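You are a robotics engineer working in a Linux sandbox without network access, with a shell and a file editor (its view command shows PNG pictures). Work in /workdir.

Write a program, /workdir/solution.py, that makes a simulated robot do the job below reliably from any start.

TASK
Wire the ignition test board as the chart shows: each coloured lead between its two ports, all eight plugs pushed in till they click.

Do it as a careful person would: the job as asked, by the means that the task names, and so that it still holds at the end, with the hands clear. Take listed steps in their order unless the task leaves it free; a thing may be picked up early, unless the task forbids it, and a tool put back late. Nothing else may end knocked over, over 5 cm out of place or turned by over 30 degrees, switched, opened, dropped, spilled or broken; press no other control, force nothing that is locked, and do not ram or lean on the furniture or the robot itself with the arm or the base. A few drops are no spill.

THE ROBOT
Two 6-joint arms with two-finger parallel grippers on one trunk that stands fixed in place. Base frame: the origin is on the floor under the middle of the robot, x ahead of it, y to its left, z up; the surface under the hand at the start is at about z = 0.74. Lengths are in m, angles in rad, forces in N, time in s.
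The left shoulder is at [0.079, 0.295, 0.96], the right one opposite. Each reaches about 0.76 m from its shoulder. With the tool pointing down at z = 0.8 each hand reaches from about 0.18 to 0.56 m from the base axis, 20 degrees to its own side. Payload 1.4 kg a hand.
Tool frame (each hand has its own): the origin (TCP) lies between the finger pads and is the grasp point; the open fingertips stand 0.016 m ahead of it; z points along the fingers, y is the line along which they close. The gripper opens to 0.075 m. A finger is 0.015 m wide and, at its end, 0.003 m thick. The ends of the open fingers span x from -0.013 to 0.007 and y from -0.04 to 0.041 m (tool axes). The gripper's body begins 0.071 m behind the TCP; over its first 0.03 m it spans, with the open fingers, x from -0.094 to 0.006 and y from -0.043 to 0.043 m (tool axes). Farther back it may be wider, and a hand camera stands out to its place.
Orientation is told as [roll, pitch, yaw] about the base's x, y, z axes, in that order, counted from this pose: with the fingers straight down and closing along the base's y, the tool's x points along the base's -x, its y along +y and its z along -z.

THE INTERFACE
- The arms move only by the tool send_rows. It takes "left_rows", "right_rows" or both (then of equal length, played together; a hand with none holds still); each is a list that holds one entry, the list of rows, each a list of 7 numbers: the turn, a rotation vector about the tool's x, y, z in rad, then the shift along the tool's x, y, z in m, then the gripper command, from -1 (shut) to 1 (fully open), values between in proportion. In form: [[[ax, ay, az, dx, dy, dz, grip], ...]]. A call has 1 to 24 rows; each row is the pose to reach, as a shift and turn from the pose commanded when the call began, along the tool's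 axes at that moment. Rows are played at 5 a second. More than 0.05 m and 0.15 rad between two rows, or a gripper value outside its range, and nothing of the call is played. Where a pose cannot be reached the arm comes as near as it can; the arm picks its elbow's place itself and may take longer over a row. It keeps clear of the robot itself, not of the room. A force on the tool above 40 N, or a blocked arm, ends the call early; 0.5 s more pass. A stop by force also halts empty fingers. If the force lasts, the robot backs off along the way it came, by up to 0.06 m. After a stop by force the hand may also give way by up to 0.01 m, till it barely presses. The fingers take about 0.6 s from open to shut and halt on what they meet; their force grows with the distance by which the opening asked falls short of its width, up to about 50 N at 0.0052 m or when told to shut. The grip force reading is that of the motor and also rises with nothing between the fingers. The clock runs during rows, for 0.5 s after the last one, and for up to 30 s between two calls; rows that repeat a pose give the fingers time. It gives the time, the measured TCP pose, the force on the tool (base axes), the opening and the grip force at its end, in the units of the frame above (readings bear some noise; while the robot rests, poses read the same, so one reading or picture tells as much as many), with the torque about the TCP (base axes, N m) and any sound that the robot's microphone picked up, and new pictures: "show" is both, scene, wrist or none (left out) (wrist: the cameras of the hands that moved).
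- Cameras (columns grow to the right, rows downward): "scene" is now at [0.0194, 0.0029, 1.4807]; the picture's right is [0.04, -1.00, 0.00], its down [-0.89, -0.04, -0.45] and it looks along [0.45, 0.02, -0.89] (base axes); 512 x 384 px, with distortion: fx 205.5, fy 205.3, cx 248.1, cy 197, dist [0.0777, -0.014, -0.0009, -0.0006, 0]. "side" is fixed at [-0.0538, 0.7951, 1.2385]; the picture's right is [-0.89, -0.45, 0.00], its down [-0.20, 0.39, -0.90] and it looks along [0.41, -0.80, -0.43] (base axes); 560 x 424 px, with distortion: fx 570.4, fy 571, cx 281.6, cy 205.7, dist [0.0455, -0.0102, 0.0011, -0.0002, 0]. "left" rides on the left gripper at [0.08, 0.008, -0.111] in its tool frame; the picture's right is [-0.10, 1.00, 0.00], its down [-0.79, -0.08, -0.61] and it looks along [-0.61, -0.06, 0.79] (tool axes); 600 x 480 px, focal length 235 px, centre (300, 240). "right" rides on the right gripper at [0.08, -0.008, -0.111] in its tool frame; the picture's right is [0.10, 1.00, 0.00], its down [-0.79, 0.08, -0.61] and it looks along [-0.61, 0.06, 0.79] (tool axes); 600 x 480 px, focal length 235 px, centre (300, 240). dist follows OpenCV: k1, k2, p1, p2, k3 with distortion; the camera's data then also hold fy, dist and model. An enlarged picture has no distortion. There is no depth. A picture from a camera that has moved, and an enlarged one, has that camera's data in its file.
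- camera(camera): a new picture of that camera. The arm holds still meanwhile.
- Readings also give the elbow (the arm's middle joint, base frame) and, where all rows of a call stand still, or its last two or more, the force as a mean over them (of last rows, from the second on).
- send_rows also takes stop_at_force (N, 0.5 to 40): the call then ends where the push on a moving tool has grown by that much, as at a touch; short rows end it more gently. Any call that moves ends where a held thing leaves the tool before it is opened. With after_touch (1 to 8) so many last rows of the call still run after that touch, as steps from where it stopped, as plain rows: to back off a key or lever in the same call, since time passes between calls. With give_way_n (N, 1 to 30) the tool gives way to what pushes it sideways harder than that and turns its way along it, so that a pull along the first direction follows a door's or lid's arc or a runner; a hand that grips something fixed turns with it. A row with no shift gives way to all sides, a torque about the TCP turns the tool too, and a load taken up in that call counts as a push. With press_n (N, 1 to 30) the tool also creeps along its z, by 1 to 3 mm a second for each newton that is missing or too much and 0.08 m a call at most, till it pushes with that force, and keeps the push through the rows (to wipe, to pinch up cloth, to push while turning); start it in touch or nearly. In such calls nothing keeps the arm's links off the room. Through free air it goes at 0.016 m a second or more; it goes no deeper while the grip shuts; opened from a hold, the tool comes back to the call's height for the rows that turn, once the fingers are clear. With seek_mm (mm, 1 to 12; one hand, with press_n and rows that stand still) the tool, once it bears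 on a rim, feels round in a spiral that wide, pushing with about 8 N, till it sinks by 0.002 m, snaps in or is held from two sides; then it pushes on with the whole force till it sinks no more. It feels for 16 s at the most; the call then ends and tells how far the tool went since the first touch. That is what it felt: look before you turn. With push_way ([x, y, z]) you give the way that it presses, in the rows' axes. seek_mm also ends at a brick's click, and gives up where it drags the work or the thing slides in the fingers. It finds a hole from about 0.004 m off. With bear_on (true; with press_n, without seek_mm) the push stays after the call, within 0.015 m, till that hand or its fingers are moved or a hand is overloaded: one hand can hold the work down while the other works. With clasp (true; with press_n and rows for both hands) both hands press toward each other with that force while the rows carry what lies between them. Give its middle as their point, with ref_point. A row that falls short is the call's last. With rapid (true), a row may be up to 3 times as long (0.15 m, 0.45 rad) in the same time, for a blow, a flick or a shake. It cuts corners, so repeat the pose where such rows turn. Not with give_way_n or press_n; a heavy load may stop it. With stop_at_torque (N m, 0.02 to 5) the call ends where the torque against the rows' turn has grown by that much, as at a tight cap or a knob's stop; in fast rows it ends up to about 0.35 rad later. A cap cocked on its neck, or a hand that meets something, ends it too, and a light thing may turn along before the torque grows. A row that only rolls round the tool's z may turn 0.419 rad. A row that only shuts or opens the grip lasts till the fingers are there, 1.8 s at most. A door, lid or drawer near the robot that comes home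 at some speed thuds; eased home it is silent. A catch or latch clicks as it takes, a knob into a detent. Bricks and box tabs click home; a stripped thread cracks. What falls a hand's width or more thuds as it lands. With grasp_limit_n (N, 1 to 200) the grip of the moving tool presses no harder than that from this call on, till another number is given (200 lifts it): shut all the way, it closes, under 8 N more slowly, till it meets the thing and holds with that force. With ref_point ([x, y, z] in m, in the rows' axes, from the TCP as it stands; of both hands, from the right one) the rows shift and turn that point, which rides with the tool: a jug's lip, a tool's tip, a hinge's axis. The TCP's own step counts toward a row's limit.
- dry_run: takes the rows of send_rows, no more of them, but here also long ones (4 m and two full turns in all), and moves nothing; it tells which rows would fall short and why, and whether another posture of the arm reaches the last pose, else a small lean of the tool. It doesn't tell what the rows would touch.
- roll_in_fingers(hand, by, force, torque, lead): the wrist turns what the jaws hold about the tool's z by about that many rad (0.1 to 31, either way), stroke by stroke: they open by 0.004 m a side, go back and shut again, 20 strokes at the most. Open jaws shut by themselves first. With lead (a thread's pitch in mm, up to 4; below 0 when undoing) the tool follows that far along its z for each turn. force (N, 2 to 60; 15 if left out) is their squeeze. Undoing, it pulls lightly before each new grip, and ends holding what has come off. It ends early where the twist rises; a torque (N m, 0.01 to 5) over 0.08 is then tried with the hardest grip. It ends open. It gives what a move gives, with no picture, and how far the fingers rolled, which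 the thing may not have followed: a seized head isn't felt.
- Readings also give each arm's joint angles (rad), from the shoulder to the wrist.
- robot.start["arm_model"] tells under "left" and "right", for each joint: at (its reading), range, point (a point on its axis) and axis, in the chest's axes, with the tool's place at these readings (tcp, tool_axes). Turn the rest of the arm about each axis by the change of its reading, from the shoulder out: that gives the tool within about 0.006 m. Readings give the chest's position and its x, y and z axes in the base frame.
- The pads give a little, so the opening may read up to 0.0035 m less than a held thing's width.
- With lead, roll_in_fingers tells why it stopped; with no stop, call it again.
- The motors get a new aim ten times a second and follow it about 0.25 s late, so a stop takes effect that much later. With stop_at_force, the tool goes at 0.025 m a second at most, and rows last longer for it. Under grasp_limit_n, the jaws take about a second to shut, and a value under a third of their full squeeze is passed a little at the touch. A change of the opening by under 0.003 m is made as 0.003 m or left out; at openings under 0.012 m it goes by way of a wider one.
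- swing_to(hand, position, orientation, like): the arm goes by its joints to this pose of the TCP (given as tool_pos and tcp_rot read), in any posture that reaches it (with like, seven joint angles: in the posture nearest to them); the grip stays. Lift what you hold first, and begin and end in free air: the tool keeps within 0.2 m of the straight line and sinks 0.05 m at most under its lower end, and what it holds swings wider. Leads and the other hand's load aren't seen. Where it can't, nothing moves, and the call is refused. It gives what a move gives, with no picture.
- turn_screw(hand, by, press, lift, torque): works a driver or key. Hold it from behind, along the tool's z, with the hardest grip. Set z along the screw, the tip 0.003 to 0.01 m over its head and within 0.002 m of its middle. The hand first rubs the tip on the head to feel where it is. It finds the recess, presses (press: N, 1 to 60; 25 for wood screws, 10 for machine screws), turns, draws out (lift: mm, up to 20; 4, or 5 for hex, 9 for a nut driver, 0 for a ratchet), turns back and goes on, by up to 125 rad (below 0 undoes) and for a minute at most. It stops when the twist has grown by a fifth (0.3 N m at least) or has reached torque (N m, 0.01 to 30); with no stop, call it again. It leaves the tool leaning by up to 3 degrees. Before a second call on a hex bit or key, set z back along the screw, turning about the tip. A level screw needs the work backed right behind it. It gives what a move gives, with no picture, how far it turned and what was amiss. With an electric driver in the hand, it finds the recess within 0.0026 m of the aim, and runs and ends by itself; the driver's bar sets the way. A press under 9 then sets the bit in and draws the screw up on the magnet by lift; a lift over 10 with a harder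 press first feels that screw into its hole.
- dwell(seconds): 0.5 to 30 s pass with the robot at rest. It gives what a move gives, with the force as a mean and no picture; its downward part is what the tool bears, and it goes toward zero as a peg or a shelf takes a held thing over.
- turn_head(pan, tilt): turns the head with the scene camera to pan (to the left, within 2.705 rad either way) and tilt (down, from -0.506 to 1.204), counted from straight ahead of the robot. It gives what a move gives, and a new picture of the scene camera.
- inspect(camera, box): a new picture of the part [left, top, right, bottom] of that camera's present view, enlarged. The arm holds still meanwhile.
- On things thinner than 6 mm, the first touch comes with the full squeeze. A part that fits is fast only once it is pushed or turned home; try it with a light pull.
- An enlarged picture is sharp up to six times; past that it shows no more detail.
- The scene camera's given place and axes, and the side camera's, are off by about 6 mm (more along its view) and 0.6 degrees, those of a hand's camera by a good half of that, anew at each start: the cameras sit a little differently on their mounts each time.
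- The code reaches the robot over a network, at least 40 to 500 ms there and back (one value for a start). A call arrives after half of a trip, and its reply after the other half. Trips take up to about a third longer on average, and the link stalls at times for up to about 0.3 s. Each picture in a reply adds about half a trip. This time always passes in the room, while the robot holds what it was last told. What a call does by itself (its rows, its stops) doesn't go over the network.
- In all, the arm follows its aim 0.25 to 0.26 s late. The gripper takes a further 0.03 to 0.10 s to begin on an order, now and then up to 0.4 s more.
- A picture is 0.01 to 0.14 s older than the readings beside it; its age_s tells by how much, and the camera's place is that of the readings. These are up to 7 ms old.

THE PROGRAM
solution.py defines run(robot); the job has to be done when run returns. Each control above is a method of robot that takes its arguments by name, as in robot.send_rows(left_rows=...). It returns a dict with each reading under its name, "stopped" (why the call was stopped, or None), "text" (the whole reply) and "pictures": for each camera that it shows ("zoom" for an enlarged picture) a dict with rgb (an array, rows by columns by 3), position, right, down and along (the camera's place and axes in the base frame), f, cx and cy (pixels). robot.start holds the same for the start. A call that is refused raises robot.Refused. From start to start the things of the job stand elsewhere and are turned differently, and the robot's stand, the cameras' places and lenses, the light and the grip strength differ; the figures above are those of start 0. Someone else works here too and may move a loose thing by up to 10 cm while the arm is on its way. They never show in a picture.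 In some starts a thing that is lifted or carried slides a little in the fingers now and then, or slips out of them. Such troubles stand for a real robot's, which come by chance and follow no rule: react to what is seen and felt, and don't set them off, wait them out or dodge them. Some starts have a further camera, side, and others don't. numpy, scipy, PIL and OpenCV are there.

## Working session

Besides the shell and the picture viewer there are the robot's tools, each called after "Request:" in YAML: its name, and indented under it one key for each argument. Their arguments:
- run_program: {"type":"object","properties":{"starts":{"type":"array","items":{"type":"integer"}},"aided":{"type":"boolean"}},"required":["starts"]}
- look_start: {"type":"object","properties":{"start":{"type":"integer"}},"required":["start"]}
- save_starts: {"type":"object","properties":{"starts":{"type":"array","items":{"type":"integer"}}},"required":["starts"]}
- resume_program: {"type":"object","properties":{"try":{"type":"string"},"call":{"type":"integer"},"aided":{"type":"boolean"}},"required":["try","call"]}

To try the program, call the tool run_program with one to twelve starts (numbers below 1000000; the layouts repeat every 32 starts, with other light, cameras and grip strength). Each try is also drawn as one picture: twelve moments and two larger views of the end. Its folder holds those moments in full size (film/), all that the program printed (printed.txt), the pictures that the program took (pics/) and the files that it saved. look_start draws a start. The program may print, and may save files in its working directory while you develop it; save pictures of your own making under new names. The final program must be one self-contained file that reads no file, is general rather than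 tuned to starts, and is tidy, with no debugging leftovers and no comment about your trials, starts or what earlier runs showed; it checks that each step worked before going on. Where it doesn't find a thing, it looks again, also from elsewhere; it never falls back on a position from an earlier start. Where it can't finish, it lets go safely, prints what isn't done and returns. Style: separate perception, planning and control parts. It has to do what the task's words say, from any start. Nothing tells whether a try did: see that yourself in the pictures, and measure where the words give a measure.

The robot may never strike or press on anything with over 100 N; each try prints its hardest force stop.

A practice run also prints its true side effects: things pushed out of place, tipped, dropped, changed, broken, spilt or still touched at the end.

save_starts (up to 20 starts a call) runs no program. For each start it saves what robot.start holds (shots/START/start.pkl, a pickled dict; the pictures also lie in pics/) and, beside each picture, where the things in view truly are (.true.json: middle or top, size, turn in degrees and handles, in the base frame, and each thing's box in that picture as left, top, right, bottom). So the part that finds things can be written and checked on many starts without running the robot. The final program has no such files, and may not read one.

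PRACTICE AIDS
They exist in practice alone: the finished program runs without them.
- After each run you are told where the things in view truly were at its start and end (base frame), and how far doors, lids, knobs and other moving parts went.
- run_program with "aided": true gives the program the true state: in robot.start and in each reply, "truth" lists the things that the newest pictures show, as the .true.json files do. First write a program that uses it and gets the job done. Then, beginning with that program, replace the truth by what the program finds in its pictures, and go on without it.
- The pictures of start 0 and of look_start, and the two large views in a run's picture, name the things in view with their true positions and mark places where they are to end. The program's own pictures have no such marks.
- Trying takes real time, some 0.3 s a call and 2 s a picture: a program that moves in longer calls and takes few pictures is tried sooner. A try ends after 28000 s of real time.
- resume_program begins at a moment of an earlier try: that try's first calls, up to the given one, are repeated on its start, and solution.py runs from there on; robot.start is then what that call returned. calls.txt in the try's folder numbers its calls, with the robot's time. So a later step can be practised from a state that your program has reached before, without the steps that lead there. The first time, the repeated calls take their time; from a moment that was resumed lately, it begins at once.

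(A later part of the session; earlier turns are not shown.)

```bash
cd /workdir; wc -l src/*.py; cat src/f_job.py
```

```text
  152 src/a_head.py
  391 src/b_board.py
  288 src/c_plug.py
  332 src/d_plan.py
  239 src/e_arm.py
  535 src/f_job.py
 1937 total
NO_RUN_UP = np.zeros(3)
RUN_UP, MOST_GAP = 0.013, 0.0046
TOUCHING, HELD_UP = 0.018, 0.032
LIGHT_PUSH, FIRM_PUSHES = 8, (22, 26, 28)
MOST_SETBACKS = 40


def plug_surroundings(plug, margin):
    corners = np.array([[x, y, z] for x in (-1, 1) for y in (-1, 1) for z in (-1, 1)]) * margin
    return np.r_[plug.tip + corners, plug.at(-0.036) + corners]


def park(arm, swivel=0.5):
    """Hold the hand up and aside, where it hides nothing from the head, looking this far outward."""
    outward = np.sign(arm.chain.points[0, 1])
    goal = pose_for(USUAL_HOLD, upright(np.array([0.36, 0.47 * outward, 1.0])), -pointing(swivel * outward, 0))
    rise = max(0.97 - arm.tool[2, 3], 0)
    try:
        arm.travel([shifted(arm.tool, rise * UP), goal] if rise > 0.01 else [goal], 0.048)
    except Setback:
        if arm.tool[2, 3] < 0.88:
            arm.withdraw([0.1 * UP])
        arm.astray = True
    if arm.astray:
        arm.swing(goal)


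class Transfer:
    """One hand takes one plug and seats it, or lays it down in a better place.

    held is the plug in the tool frame; side is where the camera stands once it is upright.
    free_wrist holds the wrist's joints as they stood before the hand came down.
    """

    def __init__(self, arm, planner, move, ports, anchor):
        self.arm, self.planner, self.board = arm, planner, planner.board
        self.move, self.ports, self.anchor = move, ports, anchor
        self.hole, self.first_seen = self.board.ports.get(move.port), move.plug.middle
        self.standing = self.board.port_holding(move.plug) is not None
        self.held = self.side = self.free_wrist = None
        self.pressed_dip, self.pushed_by, self.most_lean, self.opening = np.pi / 2, 0.0, np.pi, NARROW_OPENING
        arm.heard.clear()

    @property
    def clicked(self):
        return any("snap" in sound or "click" in sound for sound in self.arm.heard)

    @property
    def plug(self):
        return self.held.moved(self.arm.tool)

    @property
    def depth(self):
        """How deep the held plug's pin is in its hole; zero if it is elsewhere."""
        offset = self.plug.tip - self.hole
        return max(-offset[2], 0.0) if np.linalg.norm(offset[:2]) < 0.005 else 0.0

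    # ---- Taking the plug -------------------------------------------------------------

    def expected(self, plug):
        """How this plug will lie once the hand bears on the arch of its cable."""
        plug = flattened(plug, self.pressed_dip)
        return Plug(plug.at(self.pushed_by), plug.axis)

    def replan(self, plug):
        grasp = plan_grasp(self.arm.chain, self.board, self.expected(plug), self.most_lean)
        self.move = self.move._replace(plug=plug, grasp=grasp or self.move.grasp)
        if grasp is None:
            raise Setback("the %s plug lies out of reach" % self.move.colour)

    def over_plug(self, standoff):
        """The tool's pose for the planned grasp, drawn back by this much."""
        _, held, side = self.move.grasp
        return shifted(pose_for(held, self.expected(self.move.plug), side), standoff * side)

    def sight(self):
        """Find the plug with the hand's camera, near where it was last seen; also gives its crowding."""
        arm, board, colour, last = self.arm, self.board, self.move.colour, self.move.plug
        flat, offsets = len(self.ports) == 2, np.arange(-0.14, 0.14, PLAN_STEP)
        plan = grid(offsets, offsets) + np.r_[last.middle[:2], board.ground(last.middle) + 0.007]
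        seen = find_plugs([arm.camera.moved(arm.tool)], board, colour, plan, *((0, 0.12) if flat else (0.3, 0.4)))
        seen = [(np.linalg.norm(s.plug.middle - last.middle) + 0.1 * (s.plug.axis @ last.axis < 0.3), s)
                for s in seen if board.port_holding(s.plug) not in board.seated]
        distance, sighting = min(seen, key=lambda item: item[0], default=(np.inf, None))
        if distance < 0.14:
            view, slack = arm.zoom_on(plug_surroundings(sighting.plug, 0.008)), 0.15 if flat else 0.4
            return measure_plug(view, colour, sighting.plug, (0.002, 0.012), slack) or sighting.plug, sighting.crowding
        plug = measure_plug(arm.zoom_on(plug_surroundings(last, 0.018)), colour, last, (0.007, 0.012), 0.5)
        if plug is None:
            self.planner.empty_places.append(self.first_seen)
            raise Setback("the %s plug was not under the hand" % colour)
        return plug, 1.0

    def hover(self):
        """Bring the camera over the plug and turn the hand to suit it, following it if it has been moved."""
        arm = self.arm
        arm.opening = 0.06
        for _ in range(5):
            last, goal = self.move.plug, shifted(self.over_plug(0.04), 0.015 * UP)
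            near = np.linalg.norm(goal[:3, 3] - arm.tool[:3, 3]) < 0.12
            arm.travel([shifted(goal, (0.02 if near else 0.09) * UP), goal])
            arm.locate(self.board, True)
            plug, crowded = (last, 0.0) if self.standing else self.sight()
            self.replan(plug)
            goal, self.free_wrist = self.over_plug(0), arm.angles[3:]
            if np.linalg.norm(plug.middle - last.middle) < 0.03 and angle_between(arm.tool, goal) < 0.3:
                self.opening = ROOMY_OPENING if abs(goal[2, 1]) < 0.13 and crowded < 0.2 else NARROW_OPENING
                return
        raise Setback("the %s plug does not stay put" % self.move.colour)

    def step_in(self, standoff):
        """Move the open fingers to this distance over the plug, and look at it again.

        The hand turns only while it is well off the table.  Gives how far the wrist has since
        given way, which it does where the hand bears on something.
        """
        arm, (_, held, side), plug = self.arm, self.move.grasp, self.move.plug
        aloft = standoff > 0.02
        arm.opening = 0.04 if aloft else self.opening
        if aloft and arm.wrist_turn(self.over_plug(0)) > 0.025:
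            arm.nudge_to(self.over_plug(0), RUN_UP * side, standoff * side)
            self.free_wrist = arm.angles[3:]
        else:
            arm.nudge_by(apply(self.over_plug(standoff), held.grip) - apply(arm.tool, held.grip), held.grip,
                         RUN_UP * side if standoff > 0 else NO_RUN_UP)
        if self.standing:
            self.locate()
        else:
            view = arm.zoom_on(plug_surroundings(plug, 0.006))
            plug = (measure_plug(view, self.move.colour, plug, (0.0015, 0.002), 0.15)
                    or measure_plug(view, self.move.colour, plug, (0.006, 0.008), 0.4))
            if plug is None:
                self.planner.empty_places.append(self.first_seen)
                raise Setback("lost sight of the %s plug" % self.move.colour)
            self.move = self.move._replace(plug=plug)
        given = np.inf if arm.leaning else np.abs(arm.angles[3:] - self.free_wrist).max()
        if standoff > 0 and given < TOUCHING:
            arm.learn()
        return given

    def miss(self, plug):
        """How far this plug is from its place between the fingers: ahead, aside and below."""
        held = self.move.grasp.held
        offset = apply(inverse(self.arm.tool), plug.grip) - held.grip
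        return np.array([held.axis, [0, 1, 0], -held.camera_side]) @ offset

    def descend(self, room):
        """Lower the open fingers round the plug, looking after each step, till they are there or held up.

        Gives how far the plug was pushed ahead in the step that brought them down.
        """
        for standoff, tolerances in ((0.024, (0.006, 0.006, 0.008)), (0.009, (0.003, 0.45 * room, 0.005))):
            for _ in range(3):
                if self.step_in(standoff) > HELD_UP:
                    return 0.0
                if (np.abs(self.miss(self.expected(self.move.plug)) - [0, 0, standoff]) < tolerances).all():
                    break
        pushes = []
        for most_gap in (0.0015, 0.003, MOST_GAP):
            given = self.step_in(-0.002)
            ahead, aside, gap = self.miss(self.move.plug)
            pushes, self.pushed_by = pushes + [self.pushed_by + ahead], 0.0
            there = gap < (MOST_GAP if given > TOUCHING else most_gap) and abs(ahead) < 0.0045
            if there or given > HELD_UP or abs(aside) > room + 0.001:
                break
        return pushes[0]

    def close_in(self, particular):
        """Bring the open fingers round the plug and tell whether they can take it; if not, learn from it."""
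        room, lean = self.opening / 2 - BODY_RADIUS, self.move.grasp.held.lean
        pushed_by = self.descend(room)
        plug = self.move.plug
        (ahead, aside, gap), lying = self.miss(plug), plug.moved(inverse(self.arm.tool))
        least_lean = min(lean - 0.08, LEAST_LEAN + 0.04) - 0.2 * (not particular)
        if (gap < MOST_GAP and abs(aside) < room + 0.001 and -0.0045 < ahead < (0.0045 if particular else 0.0065)
                and abs(lying.axis[1]) < 0.45 and lying.lean > least_lean):
            return True
        if gap > MOST_GAP and abs(aside) < room + 0.001 and lying.lean > lean - 0.04:
            self.most_lean = lean - 0.06
        if len(self.ports) == 1 and plug.axis[2] > -0.8:
            self.pressed_dip, self.pushed_by = np.arcsin(-plug.axis[2]), np.clip(pushed_by, 0, 0.008)
        return False

    def pick(self):
        """Take the plug and lift it, unless it already stands in its port."""
        arm = self.arm
        for particular in (True, True, False):
            self.hover()
            if self.close_in(particular):
                break
            arm.withdraw([0.035 * self.move.grasp.side])
            self.replan(self.move.plug)
        else:
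            raise Setback("could not get the fingers round the %s plug" % self.move.colour)
        lying = self.move.plug.moved(inverse(arm.tool))
        axis = unit(lying.axis * [1, 0, 1])
        arm.grip(0.0)
        self.check_grip()
        self.held = Plug(lying.grip * [1, 0, 1] + GRIP_BEHIND_FACE * axis, axis)
        if self.standing:
            self.side = unit(self.move.grasp.side * [1, 1, 0])
            self.locate()
        else:
            arm.withdraw([0.05 * UP], 0.02)
        self.check_hold()

    def check_grip(self):
        if not 0.008 < self.arm.width < 0.0128:
            raise Setback("the %s hand does not hold a plug" % self.arm.hand)

    def check_hold(self):
        """Measure the plug in the hand anew; gives how far its tip has moved there."""
        self.check_grip()
        before = self.held
        held, share = measure_held(self.arm.zoom(plug_surroundings(before, 0.004)), before)
        if share < 0.3:
            raise Setback("the plug is not to be seen in the hand")
        self.held = held
        return np.linalg.norm(held.tip - before.tip)

    def fit_to_seat(self):
        held = self.held
        return LEAST_LEAN < held.lean < 1.05 and 0.004 < (held.face - TOE) @ held.axis < 0.019

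    # ---- Seating it ------------------------------------------------------------------

    def locate(self, rough=False):
        """Find the hand's place by the board, if need be from a little higher and, in free air, farther back."""
        for _ in range(3):
            if self.arm.locate(self.board, rough) or self.clicked:
                return
            self.arm.withdraw([0.012 * UP + (0.025 * self.side if rough else 0)])
        raise Setback("the %s hand's camera does not recognise the board" % self.arm.hand)

    def carry(self):
        """Stand the plug upright and bring it over its port from the front, in a posture fit for pushing."""
        arm, held = self.arm, self.held
        stands = plan_stands(arm.chain, self.board, self.move.port, held)
        if not stands:
            raise Setback("port %s is out of reach" % self.move.port)
        sunk = upright(self.hole - DETENT_DEPTH * UP)
        self.side = next((stand.side for force in (24, 18) for stand in stands[:5]
                          if arm.could_press(pose_for(held, sunk, stand.side), -force * UP, held.face)), stands[0].side)
        trailing = self.anchor if len(self.ports) == 2 else None
        arm.travel([self.planner.approach(self.move, held, self.side, trailing),
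                    pose_for(held, upright(self.hole + 0.03 * UP), self.side)], 0.03)
        self.check_grip()
        self.locate(True)
        self.check_hold()

    def line_up(self, target):
        """Bring the upright pin to just over the target."""
        arm = self.arm
        for attempt in range(10):
            if not self.fit_to_seat():
                raise Setback("the plug sits badly in the hand")
            plug = self.plug
            miss, height = np.linalg.norm((plug.tip - target)[:2]), plug.tip[2] - target[2]
            tilt = np.linalg.norm(plug.axis[:2])
            if miss < 0.0009 + 0.00008 * attempt and height < 0.007 and tilt < 0.04:
                if self.check_hold() < 0.001:
                    return
                continue
            if tilt > (0.02 if height > 0.012 else 0.04):
                arm.nudge_to(pose_for(self.held, upright(target + 0.007 * UP), self.side), RUN_UP * UP)
            else:
                aim = target + (0.006 if height > 0.012 else 0.0035) * UP
                arm.nudge_by(aim - plug.tip, self.held.tip, RUN_UP * UP)
            self.check_grip()
            self.locate()
            if self.plug.tip[2] > target[2] + 0.0008:
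                arm.learn()

    def push(self, force, depth, rows):
        """Push straight down on the plug, whose pin should come to this depth, and see where it got to.

        Where the robot's own body is in the way of the command, the push slants away from it.
        """
        arm = self.arm
        rest = shifted(arm.tool, (self.hole[2] - depth - self.plug.tip[2]) * UP)
        pushes = [-force * share * (UP + slant * self.side)
                  for share, slant in ((1, 0), (1, 0.12), (0.85, 0.15), (0.7, 0.15))]
        if force > LIGHT_PUSH:
            pushes[0] = next((push for push in pushes[:-1] if arm.could_press(rest, push, self.held.face)), pushes[-1])
        arm.press(rest, pushes[0], self.held.face, rows)
        self.check_grip()
        self.locate()
        if not self.clicked:
            self.check_hold()

    def enter(self):
        """Set the tip on the hole and push lightly; where it stays on the rim, try along the line of sight."""
        arm = self.arm
        for short in np.array([0.8, 2.2, -0.8, 0.8, 3.4, -2.2]) * MM:
            target = self.hole + short * self.side
            self.line_up(target)
            for run_up in (RUN_UP * UP, NO_RUN_UP):
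                arm.nudge_by(target - 0.003 * UP - self.plug.tip, self.held.tip, run_up)
                self.locate()
                if self.plug.tip[2] < target[2]:
                    break
            if self.plug.tip[2] < target[2] + 0.001 and np.linalg.norm((self.plug.tip - target)[:2]) < 0.003:
                self.push(LIGHT_PUSH, 0.005, 3)
                if self.depth > 0.0028:
                    return
            arm.nudge_by(target + 0.005 * UP - self.plug.tip, self.held.tip, RUN_UP * UP)
            self.locate()
            self.check_hold()
        raise Setback("the pin did not find its hole")

    def push_home(self):
        """Push harder each time till the plug clicks; tell whether it did."""
        for force in (*FIRM_PUSHES, None):
            if self.depth > PIN_LENGTH - (0.003 if self.clicked else 0.0005):
                return True
            if not force or self.depth < 0.0028 or (self.held.face - TOE) @ self.held.axis < 0.002:
                return False
            self.push(force, DETENT_DEPTH, 9 if force < 20 else 14)

    def pull_out(self):
        """Draw the pin straight up out of its hole, harder each time."""
        arm, rest = self.arm, shifted(self.arm.tool, 0.03 * UP)
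        for force in (0, 6, 12, 18):
            arm.press(rest, force * UP, self.held.face, 3)
            if self.plug.tip[2] > self.board.top + 0.006:
                return arm.heard.clear()
        self.held = None
        raise Setback("the plug sticks in port %s" % self.move.port)

    def seat(self):
        """Bring the plug into its port.  One that goes in but does not click is left there, to be gripped anew."""
        for attempt in range(2):
            brought = attempt > 0 or self.side is None
            if brought:
                self.carry()
                self.enter()
            if self.push_home():
                self.board.seated.add(self.move.port)
            if self.move.port in self.board.seated or brought and self.depth > 0.006:
                self.held = None
                self.arm.grip(NARROW_OPENING)
                self.arm.withdraw([-0.085 * self.arm.tool[:3, 2]])
                return
            self.pull_out()
        raise Setback("the plug did not click")

    # ---- Laying it down --------------------------------------------------------------

    def lay_down(self):
        arm, move, anchor = self.arm, self.move, self.anchor
        if anchor is None:
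            anchor = move.plug.middle - SHORTEST_LEAD * unit(move.plug.axis * [1, 1, 0])
        goal = self.planner.resting_place(move, self.held, anchor, self.ports)
        if self.side is not None:
            self.pull_out()
            arm.travel([self.planner.approach(move, self.held, self.side, None)], 0.03)
        arm.travel([shifted(goal, 0.06 * UP), shifted(goal, 0.02 * UP)], 0.03)
        arm.locate(self.board, True)
        arm.nudge_to(goal, NO_RUN_UP)
        self.held = None

    def clear_off(self):
        """Put down what the hand still holds, and park it."""
        arm = self.arm
        for _ in range(3):
            try:
                if self.held is not None and arm.width > 0.002:
                    self.lay_down()
                if arm.opening < NARROW_OPENING:
                    arm.grip(ROOMY_OPENING)
                    arm.withdraw([-0.04 * arm.tool[:3, 2]])
                return park(arm)
            except Setback as trouble:
                print("While clearing off:", trouble)

    def carry_out(self):
        try:
            self.pick()
            if self.move.port and self.fit_to_seat():
                self.seat()
        finally:
            self.clear_off()


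class Job:
    """The wiring, from the first look to the last."""

    def __init__(self, robot):
        self.robot = robot
        self.arms = {hand: Arm(robot, hand) for hand in ("left", "right")}
        self.board = self.scene = self.planner = None
        self.wires = {}

    def open_ports(self, colour):
        return [port for port, wire in self.wires.items() if wire == colour and port not in self.board.seated]

    def scene_zoom(self, frame, xs, ys, zs):
        corners = apply(frame, [[x, y, z] for x in xs for y in ys for z in zs])
        return View(self.robot.inspect(camera="scene", box=self.scene.box(corners))["pictures"]["zoom"])

    def find_board(self):
        for pan, tilt in ((0, 1.05), (0.25, 0.95), (-0.25, 0.95), (0, 0.8)):
            self.scene = View(self.robot.turn_head(pan=pan, tilt=tilt)["pictures"]["scene"])
            frame = spot_board(self.scene)
            if frame is None:
                continue
            try:
                self.wires = self.wires or read_chart(self.scene_zoom(frame, (0.2, 0.33), (-0.21, 0.21), (0.05, 0.2)))
                halves = [self.scene_zoom(frame, (-0.05, 0.05), ys, (0,)) for ys in ((-0.03, 0.27), (-0.27, 0.03))]
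                return Board(halves, frame)
            except Setback as trouble:
                print("Looking again:", trouble)
        raise Setback("the board and its chart were not found")

    def prepare(self):
        for arm in self.arms.values():
            for swivel in (0.1, -0.25, 0.5, -0.5):
                park(arm, swivel)
                if arm.learn_mount():
                    break
        self.board = self.find_board()
        self.planner = Planner({hand: arm.chain for hand, arm in self.arms.items()}, self.board)

    def head_views(self, xs):
        return [self.scene_zoom(self.board.frame, xs, ys, (-PORT_HEIGHT,)).moved(self.board.scene_error)
                for ys in ((-0.04, 0.33), (-0.33, 0.04))]

    def hand_views(self, arm):
        """Pictures of half the board and the table before it, taken from above by a hand's camera."""
        middle = 0.15 * np.sign(arm.chain.points[0, 1])
        try:
            arm.travel([pose(np.diag([-1.0, 1.0, -1.0]), self.board.point([-0.11, middle, 0.17]))])
            arm.locate(self.board, True)
            return [arm.zoom_on(self.board.point(grid(xs, [middle - 0.17, middle + 0.17], -PORT_HEIGHT)))
                    for xs in ((-0.24, -0.08), (-0.12, 0.1))]
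        finally:
            park(arm)

    def standing_plugs(self, views, colour, least_score):
        """The plugs that seem to stand in an open port of their colour without having clicked."""
        holes = [self.board.ports[port] for port in self.open_ports(colour)]
        return [Sighting(Plug(hole + 0.0055 * UP, -UP), 1.0, None, 0.0) for hole in holes if any(
            standing_score(clearest(views, hole), colour, hole + height * UP) > least_score
            for height in (0.0055, 0.011, 0.0))]

    def lying_plugs(self, views, colour, xs):
        """The plugs of a colour that lie in this strip of the table."""
        board = self.board
        plan = board.point(grid(np.arange(*xs, PLAN_STEP), np.arange(-0.35, 0.35, PLAN_STEP), 0.007 - PORT_HEIGHT))
        taken = [board.ports[port] + 0.012 * UP for port in board.seated]
        taken += [sighting.plug.middle for sighting in self.standing_plugs(views, colour, 1.0)]
        sightings = find_plugs(views, board, colour, plan, self.planner.usual_dip(colour, self.open_ports(colour)), 0.1)
        return [self.planner.corrected(colour, s) for s in sightings if not self.planner.mistaken(s.plug) and all(
            np.linalg.norm(np.cross(middle - s.plug.middle, unit(s.plug.middle - views[0].eye))) > 0.02
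            for middle in taken)]

    def loose_plugs(self, views, colour, xs, least_score=1.0):
        """The plugs of a colour that have yet to be seated."""
        lying = self.lying_plugs(views, colour, xs)
        return (lying + self.standing_plugs(views, colour, least_score))[:len(self.open_ports(colour))]

    def check_seated(self, views):
        """Count a port as open again if no plug shows in it and one too many lies loose."""
        for port in sorted(self.board.seated):
            hole, colour = self.board.ports[port], self.wires[port]
            if (standing_score(clearest(views, hole), colour, hole) < 1
                    and len(self.lying_plugs(views, colour, (-0.27, 0.04))) > len(self.open_ports(colour))):
                print("Port %s has lost its plug." % port)
                self.board.seated.remove(port)

    def survey(self):
        """Check the seated plugs, and find the others of each unfinished lead, looking again where need be."""
        views = self.head_views((-0.25, 0.05))
        self.check_seated(views)
        found = {colour: self.loose_plugs(views, colour, (-0.27, 0.04))
                 for colour in COLOURS if self.open_ports(colour)}
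        if not all(found.values()):
            behind = self.head_views((-0.06, 0.24))
            found = {colour: found[colour] or self.loose_plugs(behind, colour, (-0.04, 0.24)) for colour in found}
        if found and not any(found.values()):
            above = [self.hand_views(arm) for arm in self.arms.values()]
            for colour in found:
                options = [self.loose_plugs(half, colour, (-0.27, 0.12)) for half in above]
                options.append(self.loose_plugs(views, colour, (-0.27, 0.04), 0.55))
                found[colour] = max(options, key=lambda sightings: sum(s.score for s in sightings))
        return found

    def choose(self, loose):
        moves = [move for colour, sightings in loose.items()
                 for move in self.planner.lead_moves(colour, sightings, self.open_ports(colour))]
        if not moves:
            raise Setback("no loose plug was seen within reach")
        return min(moves, key=lambda move: move.cost)

    def other_end(self, move, loose):
        """Where the other end of the moved lead is, if that is known."""
        ends = [self.board.ports[port] for port in self.board.seated if self.wires[port] == move.colour]
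        ends += [s.plug.middle for s in loose[move.colour] if s.plug is not move.plug]
        return ends[0] if ends else None

    def wire(self):
        setbacks = 0
        while setbacks < MOST_SETBACKS:
            transfer = None
            try:
                loose = self.survey()
                if not loose:
                    return
                move = self.choose(loose)
                transfer = Transfer(self.arms[move.hand], self.planner, move, self.open_ports(move.colour),
                                    self.other_end(move, loose))
                transfer.carry_out()
            except Setback as trouble:
                print("Setback:", trouble)
            if transfer is None:
                setbacks += 8
                self.planner.empty_places.clear()
            elif transfer.move.port not in self.board.seated:
                setbacks += 1
                self.planner.failures.append(transfer.move)


def run(robot):
    job = Job(robot)
    try:
        job.prepare()
    except Setback as trouble:
        print("Nothing is wired:", trouble)
        return
    job.wire()
    undone = [port for colour in COLOURS for port in job.open_ports(colour)]
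    if undone:
        print("Not done:", ", ".join("%s plug in port %s" % (job.wires[port], port) for port in undone))
    else:
        print("All eight plugs have clicked into their ports.")
```

```bash
cd /workdir; cat src/a_head.py; cat dev/p1.py; cat dev/build.sh
```

```text
"""Wire the ignition test board as its chart shows.

The head camera reads the chart and finds the board and the leads.  One plug at a time
is then taken under the eye of a hand camera, stood upright over its port, steered into
the hole by the board's printing and pushed straight down till it clicks.
"""
import copy
from collections import namedtuple

import cv2
import numpy as np
from scipy.optimize import least_squares
from scipy.spatial.transform import Rotation

MM = 0.001
UP = np.array([0.0, 0.0, 1.0])
TABLE_Z = 0.74

# The board's own frame: origin in the mouth of port 3, x to its back, y to its left.
PORT_Y = {"A": 0.2234, "B": 0.1853, "C": 0.1472, "1": 0.076, "2": 0.038, "3": 0.0,
          "4": -0.038, "5": -0.076, "D": -0.145, "E": -0.222}
PORT_HEIGHT, PLATE_HEIGHT = 0.040, 0.014
PLATE_FRONT, PLATE_BACK, PLATE_SIDE, BLOCK_FRONT = -0.040, 0.178, 0.27, -0.017
LETTER_X, LABEL_X = 0.021, -0.0275

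# A plug's pin, body and cable boot as (distance ahead of the body's face, radius).
PIN_LENGTH, BODY_LENGTH, BODY_RADIUS = 0.014, 0.0237, 0.006
PLUG_PARTS = [np.array(part) * MM for part in (
    [(0, 1.75), (12, 1.75), (13.4, 1.15), (14, 0.4)],
    [(-26.8, 3.7), (-25.8, 5.1), (-23.7, 6), (-0.8, 6), (0, 5.3)],
    [(-34, 2.9), (-26.8, 3.7)])]
DETENT_DEPTH, SHORTEST_LEAD = 0.010, 0.29
COLOURS = ("red", "white", "yellow", "green")

# The hand, in its tool frame.  A finger's end runs from its toe, on the camera's side, to
# its heel.  The hand holds a plug aslant, with the pin leaning to the side of the camera,
# which so looks squarely at the plug.
TOE, HEEL = np.array([0.005, 0.0, 0.016]), np.array([-0.009, 0.0, 0.018])
GRIP_POINT = np.array([-0.0017, 0.0, 0.0158])
GRIP_BEHIND_FACE, FACE_BEYOND_TOE, AXIS_WITHIN_HEEL = 0.017, 0.0113, 0.0059
USUAL_LEAN, LEAST_LEAN = np.radians([33, 20])
FULL_OPENING, ROOMY_OPENING, NARROW_OPENING = 0.075, 0.026, 0.021
PLATFORM_FRONT, PLATFORM_TOP = 0.172, 0.905
MOST_ROWS = 24
JOINT_STIFFNESS = np.array([80.0, 80.0, 80.0, 10.0, 10.0, 10.0])


class Setback(Exception):
    """A step did not work out; the job may try it again."""


# ======================================================================================
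# Geometry
# ======================================================================================

def unit(v):
    v = np.asarray(v, float)
    return v / np.maximum(np.linalg.norm(v, axis=-1, keepdims=True), 1e-12)


def turn(rotation_vector):
    return cv2.Rodrigues(np.array(rotation_vector, float))[0]


def turn_vector(rotation):
    return Rotation.from_matrix(rotation).as_rotvec()


def pose(rotation, position):
    result = np.eye(4)
    result[:3, :3], result[:3, 3] = rotation, position
    return result


def inverse(frame):
    return pose(frame[:3, :3].T, -frame[:3, :3].T @ frame[:3, 3])


def apply(frame, points):
    return np.asarray(points, float) @ frame[:3, :3].T + frame[:3, 3]


def shifted(frame, shift):
    return pose(frame[:3, :3], frame[:3, 3] + shift)


def angle_between(first, second):
    return np.linalg.norm(turn_vector(first[:3, :3].T @ second[:3, :3]))


def twist(change, pivot):
    """The motion that turns by change[:3] about the pivot and shifts by change[3:]."""
    rotation = turn(change[:3])
    return pose(rotation, pivot + change[3:6] - rotation @ pivot)


def across(axis):
    """Two unit vectors square to the axis and to each other."""
    first = unit(np.cross(axis, np.eye(3)[np.argmin(np.abs(axis))]))
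    return first, np.cross(axis, first)


def grid(xs, ys, z=0.0):
    x, y = np.meshgrid(xs, ys, indexing="ij")
    return np.stack([x, y, np.full_like(x, z)], -1)


def ramp(value, low, high):
    return np.clip((value - low) / (high - low), 0, 1)


class Plug(namedtuple("Plug", "face axis")):
    """Where a plug's body ends and its pin begins, and the way the pin points."""

    def at(self, ahead):
        return self.face + ahead * self.axis

    @property
    def tip(self):
        return self.at(PIN_LENGTH)

    @property
    def middle(self):
        return self.at(-BODY_LENGTH / 2)

    @property
    def grip(self):
        return self.at(-GRIP_BEHIND_FACE)

    @property
    def lean(self):
        """Of a plug in the tool frame: how far its pin leans from the tool's x to its z."""
        return np.arctan2(self.axis[2], self.axis[0])

    @property
    def camera_side(self):
        """Of a plug in the tool frame: the way square to it on which the camera stands."""
        return unit(np.cross([0, 1, 0], self.axis))

    def moved(self, frame):
        return Plug(apply(frame, self.face), self.axis @ frame[:3, :3].T)


def hold_at(lean, out=FACE_BEYOND_TOE):
    """A plug in the tool frame, held with its face this far out and as deep as the table allows."""
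    axis, side = np.array([[np.cos(lean), 0, np.sin(lean)], [np.sin(lean), 0, -np.cos(lean)]])
    return Plug(axis * (TOE @ axis + out) + side * (min(HEEL @ side, TOE @ side) + AXIS_WITHIN_HEEL), axis)


USUAL_HOLD = hold_at(USUAL_LEAN)


import sys; sys.path.insert(0,'/workdir/dev')
def sub(f,a,b):
    p='/workdir/src/'+f; s=open(p).read(); assert s.count(a)==1,(f,a[:50],s.count(a)); open(p,'w').write(s.replace(a,b))
def between(f,a,b,new):
    p='/workdir/src/'+f; s=open(p).read(); assert s.count(a)==1,(f,a,s.count(a)); i=s.index(a); j=s.index(b,i+len(a)); open(p,'w').write(s[:i]+new+s[j:])
#!/bin/bash
# build.sh final | build.sh dev [RESUME] [LIMIT]
cd /workdir
if [ "$1" = final ]; then cat src/*.py > solution.py; else
(cat src/*.py; echo; echo "RESUME=${2:-None}; LIMIT=${3:-10**9}"; cat dev/harness.py) > solution.py; fi
python3 -c "import ast;ast.parse(open('/workdir/solution.py').read())"
```

```bash
cd /workdir; cat src/c_plug.py; cat dev/t77.py
```

```text
# ---- Plugs ---------------------------------------------------------------------------

# Probes round a plug's outline, in mm: ahead of its face, to the side, and beyond the
# rim that shows when it is seen aslant.  Those inside should bear its colour.
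PROBES_INSIDE = np.array(
    [(s, t, 0) for s in (-1.5, -6, -12, -18, -22.5) for t in (-4.8, -2.4, 0, 2.4, 4.8)]
    + [(-1.2, t, 4.5) for t in (-2.5, 2.5)] + [(s, 0, 0) for s in (-27, -30, -33, -36, -39, -42)])
PROBES_OUTSIDE = np.array(
    [(s, t, 0) for s in (-2, -7, -12, -17, -22) for t in (-7.3, 7.3)]
    + [(s, t, 5.5) for s in (1.4, 4) for t in (-3.5, 3.5)] + [(s, 0, 6) for s in (17, 20)]
    + [(s, t, -3) for s in (-29, -35) for t in (-5.5, 5.5)])
PLAN_STEP = 0.7 * MM


def pointing(heading, dip):
    return np.stack([np.cos(dip) * np.cos(heading), np.cos(dip) * np.sin(heading), -np.sin(dip)], -1)


def resting_height(dip):
    """The height of a plug's middle when it lies on its body or leans on its pin."""
    half = BODY_LENGTH / 2
    return np.maximum(BODY_RADIUS * np.cos(dip) + half * np.abs(np.sin(dip)), (half + PIN_LENGTH) * np.sin(dip))


def colour_scores(view, tint, middles, axes):
    """How well plugs with these middles and axes cover the coloured pixels, up to 1."""
    rays = unit(middles - view.eye)
    sideways = unit(np.cross(axes, rays))
    beyond = np.cross(rays, sideways) * np.abs((axes * rays).sum(1, keepdims=True))
    ways = np.stack([axes, sideways, beyond], 1) * MM
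    faces = (middles + axes * BODY_LENGTH / 2)[:, None]
    inside, outside = (view.sample(tint, faces + probes @ ways).mean(1)
                       for probes in (PROBES_INSIDE, PROBES_OUTSIDE))
    return inside - outside


def match_colour(view, colour, middle, spread, distance_cost, headings, dips):
    """The plug near this middle that best explains the coloured pixels, and its score.

    spread holds the uncertainty across and along the line of sight; distance_cost(middles,
    dips) tells what speaks against a place.
    """
    tint = cv2.GaussianBlur(view.tint(colour), (0, 0), max(0.5, 0.6 * MM * view.pixels_per_metre(middle)))
    ray = unit(middle - view.eye)
    ways = np.array([*across(ray), ray])

    def rate(trials):
        middles = middle + trials[:, :3] @ ways
        scores = colour_scores(view, tint, middles, pointing(trials[:, 3], trials[:, 4]))
        return scores - distance_cost(middles, trials[:, 4]) - 0.2 * ramp(-trials[:, 4], 0.05, 0.5)

    random = np.random.default_rng(0)
    trials = np.c_[random.normal(size=(4000, 3)) * (spread[0], spread[0], spread[1]),
                   random.uniform(*headings, 4000), random.uniform(*dips, 4000)]
    jitter = np.array([1.5 * MM, 1.5 * MM, spread[1] / 2, 0.15, 0.2])
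    for _ in range(12):
        elite = trials[np.argsort(-rate(trials))[:25]]
        trials = np.r_[elite, np.repeat(elite, 16, 0) + random.normal(size=(400, 5)) * jitter]
        jitter *= 0.8
    best = elite[:1]
    axis = pointing(*best[0, 3:])
    return Plug(middle + best[0, :3] @ ways + axis * BODY_LENGTH / 2, axis), rate(best)[0]


def thick_spots(mask):
    """The cells in the middle of each blob that is about as thick as a plug's body."""
    depth = cv2.distanceTransform(mask, cv2.DIST_L2, 5) * PLAN_STEP
    count, labels, stats, middles = cv2.connectedComponentsWithStats((depth > 3.9 * MM).astype(np.uint8))
    return [np.round(middles[k, ::-1]).astype(int) for k in range(1, count)
            if 4 < stats[k, cv2.CC_STAT_AREA] and depth[labels == k].max() < 11 * MM]


Sighting = namedtuple("Sighting", "plug score strand crowding")


def find_plugs(views, board, colour, plan, usual_dip, dip_spread):
    """The plugs of a colour that lie within this plan of the table, the likeliest first.

    Their pins are expected to dip by about usual_dip.  Plugs joined by a stretch of cable
    that nothing covers have the same strand.
    """
    mask = (np.max([view.sample(view.tint(colour), plan) for view in views], 0) > 0.5).astype(np.uint8)
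    if colour == "white":
        mask[board.ground(plan) > TABLE_Z] = 0
    strands = cv2.connectedComponents(mask)[1]

    def lift(middles, dips):
        return middles[..., 2] - board.ground(middles) - resting_height(dips)

    def afloat(middles, dips):
        return 0.05 * np.log1p((lift(middles, dips) / 0.004) ** 2) + 0.024 * np.abs(dips - usual_dip) / dip_spread

    def doubts(plug):
        dip = np.arcsin(-plug.axis[2])
        return np.array([lift(plug.middle, dip) / 0.004, (dip - usual_dip) / dip_spread])

    sightings = []
    for cell in thick_spots(mask):
        spot = plan[tuple(cell)]
        view = clearest(views, spot)
        middle = view.on_level(view.project(spot), board.ground(spot) + 0.011)
        plug, score = match_colour(view, colour, middle, (1.5 * MM, 6 * MM), afloat, (-np.pi, np.pi), (-0.1, 1.3))
        if score > 0.45:
            plug = best_outline(view, plug, doubts, (3.0, 2.0, 1.2, 0.7))[0]
            sightings.append(Sighting(plug, score, strands[tuple(cell)], crowding(views, plug, colour)))
    sightings.sort(key=lambda s: -s.score)
    return [s for k, s in enumerate(sightings)
            if all(np.linalg.norm(s.plug.middle - t.plug.middle) > 0.03 for t in sightings[:k])]


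def plug_outline(view, plug, held):
    """Points on the plug's outline in this view, their normals in the picture and weights."""
    angles = np.linspace(0, 2 * np.pi, 72, endpoint=False)[:, None]
    first, second = across(plug.axis)
    ring = np.cos(angles) * first + np.sin(angles) * second
    hulls = []
    for part in PLUG_PARTS:
        points = (plug.at(part[:, :1])[:, None] + part[:, 1, None, None] * ring).reshape(-1, 3)
        pixels = view.project(points).astype(np.float32)
        order = cv2.convexHull(pixels, clockwise=False, returnPoints=False)[:, 0]
        hulls.append((points[np.r_[order, order[0]]], pixels[np.r_[order, order[0]]]))
    gap = max(0.7 * MM * view.pixels_per_metre(plug.face), 1.0)
    outline = []
    for k, (points, pixels) in enumerate(hulls):
        length = np.r_[0, np.cumsum(np.linalg.norm(np.diff(pixels, axis=0), axis=1))]
        stations = np.arange(0, length[-1], gap)

        def along(values, ahead=0.0):
            return np.stack([np.interp((stations + ahead) % length[-1], length, v) for v in values.T], -1)

        free = np.ones(len(stations), bool)
        for _, other in hulls[:k] + hulls[k + 1:]:
            free &= [cv2.pointPolygonTest(other, (float(u), float(v)), True) < -gap / 2 for u, v in along(pixels)]
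        normals = unit(along(pixels, 0.3 * gap) - along(pixels, -0.3 * gap)) @ [[0, -1], [1, 0]]
        outline.append((along(points)[free], normals[free], np.full(free.sum(), 0.6 if k == 0 else 1.0)))
    points, normals, weights = (np.concatenate(values) for values in zip(*outline))
    if held:
        offsets = points - plug.face
        aside = np.abs(offsets @ unit(np.cross(plug.axis, plug.face - view.eye)))
        weights = weights * ((offsets @ plug.axis > -6 * MM) | (aside < 4.2 * MM))
    return points[weights > 0], normals[weights > 0], weights[weights > 0]


def nearest_edges(image, pixels, normals, reach):
    """Along each normal, the offset of the clearest edge within reach, and its contrast."""
    offsets = np.arange(-reach - 1, reach + 1.01, 0.5)
    probes = (pixels[:, None] + offsets[:, None] * normals[:, None] - 0.5).astype(np.float32)
    values = cv2.remap(image, probes[..., 0], probes[..., 1], cv2.INTER_LINEAR, borderMode=cv2.BORDER_REPLICATE)
    contrast, offsets = np.linalg.norm(values[:, 2:] - values[:, :-2], axis=-1), offsets[1:-1]
    before, here, after = contrast[:, :-2], contrast[:, 1:-1], contrast[:, 2:]
    merit = here * np.exp(-0.5 * (offsets[1:-1] / reach) ** 2) * (here >= before) * (here >= after)
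    best = np.arange(len(pixels)), merit.argmax(1)
    bend = np.minimum(before[best] - 2 * here[best] + after[best], -1e-6)
    between = np.clip(0.5 * (before[best] - after[best]) / bend, -1, 1)
    return offsets[1:-1][best[1]] + 0.5 * between, here[best] * (merit[best] > 0)


def match_edges(view, plug, doubts, held=False, reaches=(2.0, 1.2, 0.7, 0.4, 0.3)):
    """Fit the plug's outline to the picture's edges; also gives the share that lies on one.

    doubts(plug) tells, in standard deviations, how far a fit is from what else is known.
    """
    image = cv2.GaussianBlur(view.rgb, (0, 0), 0.9)
    for reach in reaches:
        start, scale = plug, view.pixels_per_metre(plug.face) * MM
        points, normals, weights = plug_outline(view, start, held)
        pixels = view.project(points)
        offsets, contrast = nearest_edges(image, pixels, normals, max(reach * scale, 2.0))
        edges = pixels + offsets[:, None] * normals
        weights = weights * ramp(contrast, 2.5, 12) * ((pixels > 3) & (pixels < view.size - 3)).all(1)
        ways, floor = np.array(across(start.axis)), 0.08 + 0.3 / scale

        def motion(x):
            return twist(np.r_[x[:2] @ ways, x[2:]], start.face)

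        def misses(x):
            return ((view.project(apply(motion(x), points)) - edges) * normals).sum(1) / scale

        def misfit(x, trust):
            return np.r_[misses(x) * trust, doubts(start.moved(motion(x)))]

        change = np.zeros(5)
        for k in range(6):
            spread = max(reach / 2 / 1.5 ** k, floor)
            trust = weights / (1 + (misses(change) / spread) ** 2) / (2 * spread)
            now = misfit(change, trust)
            slopes = np.stack([(misfit(change + h, trust) - now) / 1e-6 for h in np.eye(5) * 1e-6], 1)
            change = change - np.linalg.lstsq(slopes, now, rcond=None)[0]
        plug = start.moved(motion(change))
    return plug, np.mean(ramp(weights, 0.05, 0.3) / (1 + (misses(change) / (1.5 * floor)) ** 2))


def best_outline(view, rough, doubts, reaches=(2.0, 1.2, 0.7, 0.4, 0.3)):
    """The best fit of a plug's outline, and its share on edges.

    A plug that points toward the camera looks much like one that points away, so several
    slants along the line of sight are tried.
    """
    ray = unit(rough.middle - view.eye)
    square, fits = unit(rough.axis - ray * (rough.axis @ ray)), []
    for slant in (-0.75, -0.4, -0.13, 0.13, 0.4, 0.75, 1.05):
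        axis = square * np.cos(slant) + ray * np.sin(slant)
        fits.append(match_edges(view, Plug(rough.middle + axis * BODY_LENGTH / 2, axis), doubts, False, reaches))
    return max(fits, key=lambda fit: fit[1] - 0.03 * np.log1p(doubts(fit[0]) ** 2).sum())


def measure_plug(view, colour, guess, spread, slack):
    """The plug near a guess in a hand camera's enlarged picture, or None.

    spread is the guess's uncertainty across and along the line of sight, slack in angle.
    """
    ray = unit(guess.middle - view.eye)
    heading, dip = np.arctan2(guess.axis[1], guess.axis[0]), np.arcsin(-guess.axis[2])
    swing = min(slack / max(np.cos(dip), 0.1), np.pi)

    def astray(middles, _):
        return 0.03 * np.log1p(((middles - guess.middle) @ ray / spread[1]) ** 2)

    def doubts(plug):
        return np.r_[(plug.middle - guess.middle) @ ray / spread[1], (plug.axis - guess.axis) / slack,
                     (plug.middle - guess.middle) / 0.05]

    found, score = match_colour(view, colour, guess.middle, spread, astray,
                                (heading - swing, heading + swing), (dip - slack, dip + slack))
    plug, share = best_outline(view, found if score > 0.35 else guess, doubts)
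    return plug if share > 0.52 else None


def measure_held(view, guess):
    """The plug between the fingers and the share of its outline found, all in the tool frame."""
    def doubts(plug):
        return np.r_[plug.grip[1] / 0.001, plug.axis[1] / 0.03,
                     (plug.grip - guess.grip) / 0.003, (plug.axis - guess.axis) / 0.12]

    best = match_edges(view, guess, doubts, True, (1.0, 0.6, 0.4, 0.3))
    for slide, swivel in ((0, 0), (3, 0), (-3, 0), (0, 0.25), (0, -0.25), (6, 0), (-6, 0), (9, 0)):
        if best[1] > 0.66:
            break
        start = guess.moved(twist(np.r_[0, swivel, 0, slide * MM * guess.axis], guess.grip))
        best = max(best, match_edges(view, start, doubts, True), key=lambda fit: fit[1])
    return best


def crowding(views, plug, colour):
    """From 0 to 1, how far other leads lie where the fingers would come down by this plug."""
    sideways = unit(np.cross(UP, plug.axis))
    zone = grid(np.arange(-45, -10) * MM, np.r_[-17:-6, 7:18] * MM)[..., :2] @ [plug.axis, sideways] + plug.face
    clearance = zone[..., 2] - AXIS_WITHIN_HEEL - TABLE_Z
    zone[..., 2] = TABLE_Z + 0.003
    view = clearest(views, plug.face)
    others = np.max([view.sample(view.tint(other), zone) for other in COLOURS if other != colour], 0)
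    return ramp(np.mean(others * (clearance < 0.005)), 0.01, 0.08)


def standing_score(view, colour, face):
    """How clearly a plug of this colour stands upright with its face at this point; over 1 if it does."""
    aside = unit(np.cross(UP, face - view.eye))
    body = grid(np.arange(2, 22) * MM, np.arange(-3, 4) * MM)[..., :2] @ [UP, aside] + face
    if colour != "white":
        return view.sample(view.tint(colour), body).mean() / 0.65
    return match_edges(view, Plug(face, -UP), lambda plug: np.r_[
        (plug.face - face) / [0.0005, 0.0005, 0.001], (plug.axis + UP) / 0.02], reaches=(0.7, 0.4))[1] / 0.37


# ---- The hand's own fingers ----------------------------------------------------------

def toes(opening):
    return TOE + np.outer([-1, 1], [0, opening / 2 + 1.2 * MM, 0])


def measure_fingers(view, opening):
    """How far the open fingers' toes are from where the camera should see them, or None."""
    tips, seen = toes(opening), []
    window = grid(*[np.arange(-100, 101) * 0.1 * MM] * 2)[..., :2] @ [-USUAL_HOLD.axis, [0, 1, 0]]
    for tip in tips:
        image = cv2.GaussianBlur(view.sample(view.grey, tip + window), (0, 0), 1.5)
        back, finger = np.median(image[:10]), np.percentile(image[-20:], 10)
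        _, labels = cv2.connectedComponents((image < (back + finger) / 2).astype(np.uint8))
        if back < finger + 25 or not labels[-1].any():
            return None
        rows, cols = np.nonzero(labels == np.bincount(labels[-1][labels[-1] > 0]).argmax())
        if not 10 < rows.min() < 185:
            return None
        seen.append(view.project(tip + window[rows.min(), int(round(cols[rows < rows.min() + 10].mean()))]))
    fit = least_squares(lambda x: (view.project(tips + x) - seen).ravel(), np.zeros(3))
    return fit.x if np.abs(fit.fun).max() < 5 and np.linalg.norm(fit.x) < 0.014 else None


import sys,pickle,glob,time; sys.path.insert(0,'/workdir/dev')
import sol045 as S, numpy as np, cv2
from builtins import print
from multiprocessing import Pool
def V(p): return S.View(dict(p,rgb=cv2.imdecode(p['rgb'],1)))
D=[d for f in sorted(glob.glob('/workdir/dev/sets/held_*.pk')) for d in pickle.load(open(f,'rb'))]
first=[d for a,d in zip([None]+D,D) if d['upright'] and a and not a['upright'] and a['tr']==d['tr']]
def tilt(d,h): return np.degrees(np.arccos(-h.moved(d['tool']).axis[2]))
def one(d):
    v=V(d['view']); g=S.Plug(*d['guess']); out=[]
    def doubts(plug):
        return np.r_[plug.grip[1] / 0.001, plug.axis[1] / 0.03,(plug.grip - g.grip) / 0.003, (plug.axis - g.axis) / 0.3]
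    for sw in (0,-.2,.2,-.4,.4):
        st=g.moved(S.twist(np.r_[0,sw,0,0,0,0],g.grip))
        h,sh=S.match_edges(v,st,doubts,True,(1.2,.7,.4,.3))
        out.append((tuple(h),sh))
    return out
if __name__=='__main__':
    print(len(D),len(first))
    with Pool(2) as p: R=p.map(one,first)
    for d,r in zip(first,R):
        o=S.Plug(*d['old'][0]); t=d['truth']['tilt']
        b=max(r,key=lambda x:x[1]); e0=abs(tilt(d,o)-t); e1=abs(tilt(d,S.Plug(*b[0]))-t)
        if max(e0,e1)>2.5 or d['old'][1]<.72: print(d['tag'],d['n'],d['colour'][0],'true',t,'guess%.0f old L%.0f t%.0f sh%.2f |'%(np.degrees(S.Plug(*d['guess']).lean),np.degrees(o.lean),tilt(d,o),d['old'][1]),' '.join('L%.0f:%.2f'%(np.degrees(S.Plug(*h).lean),s) for h,s in r))
```

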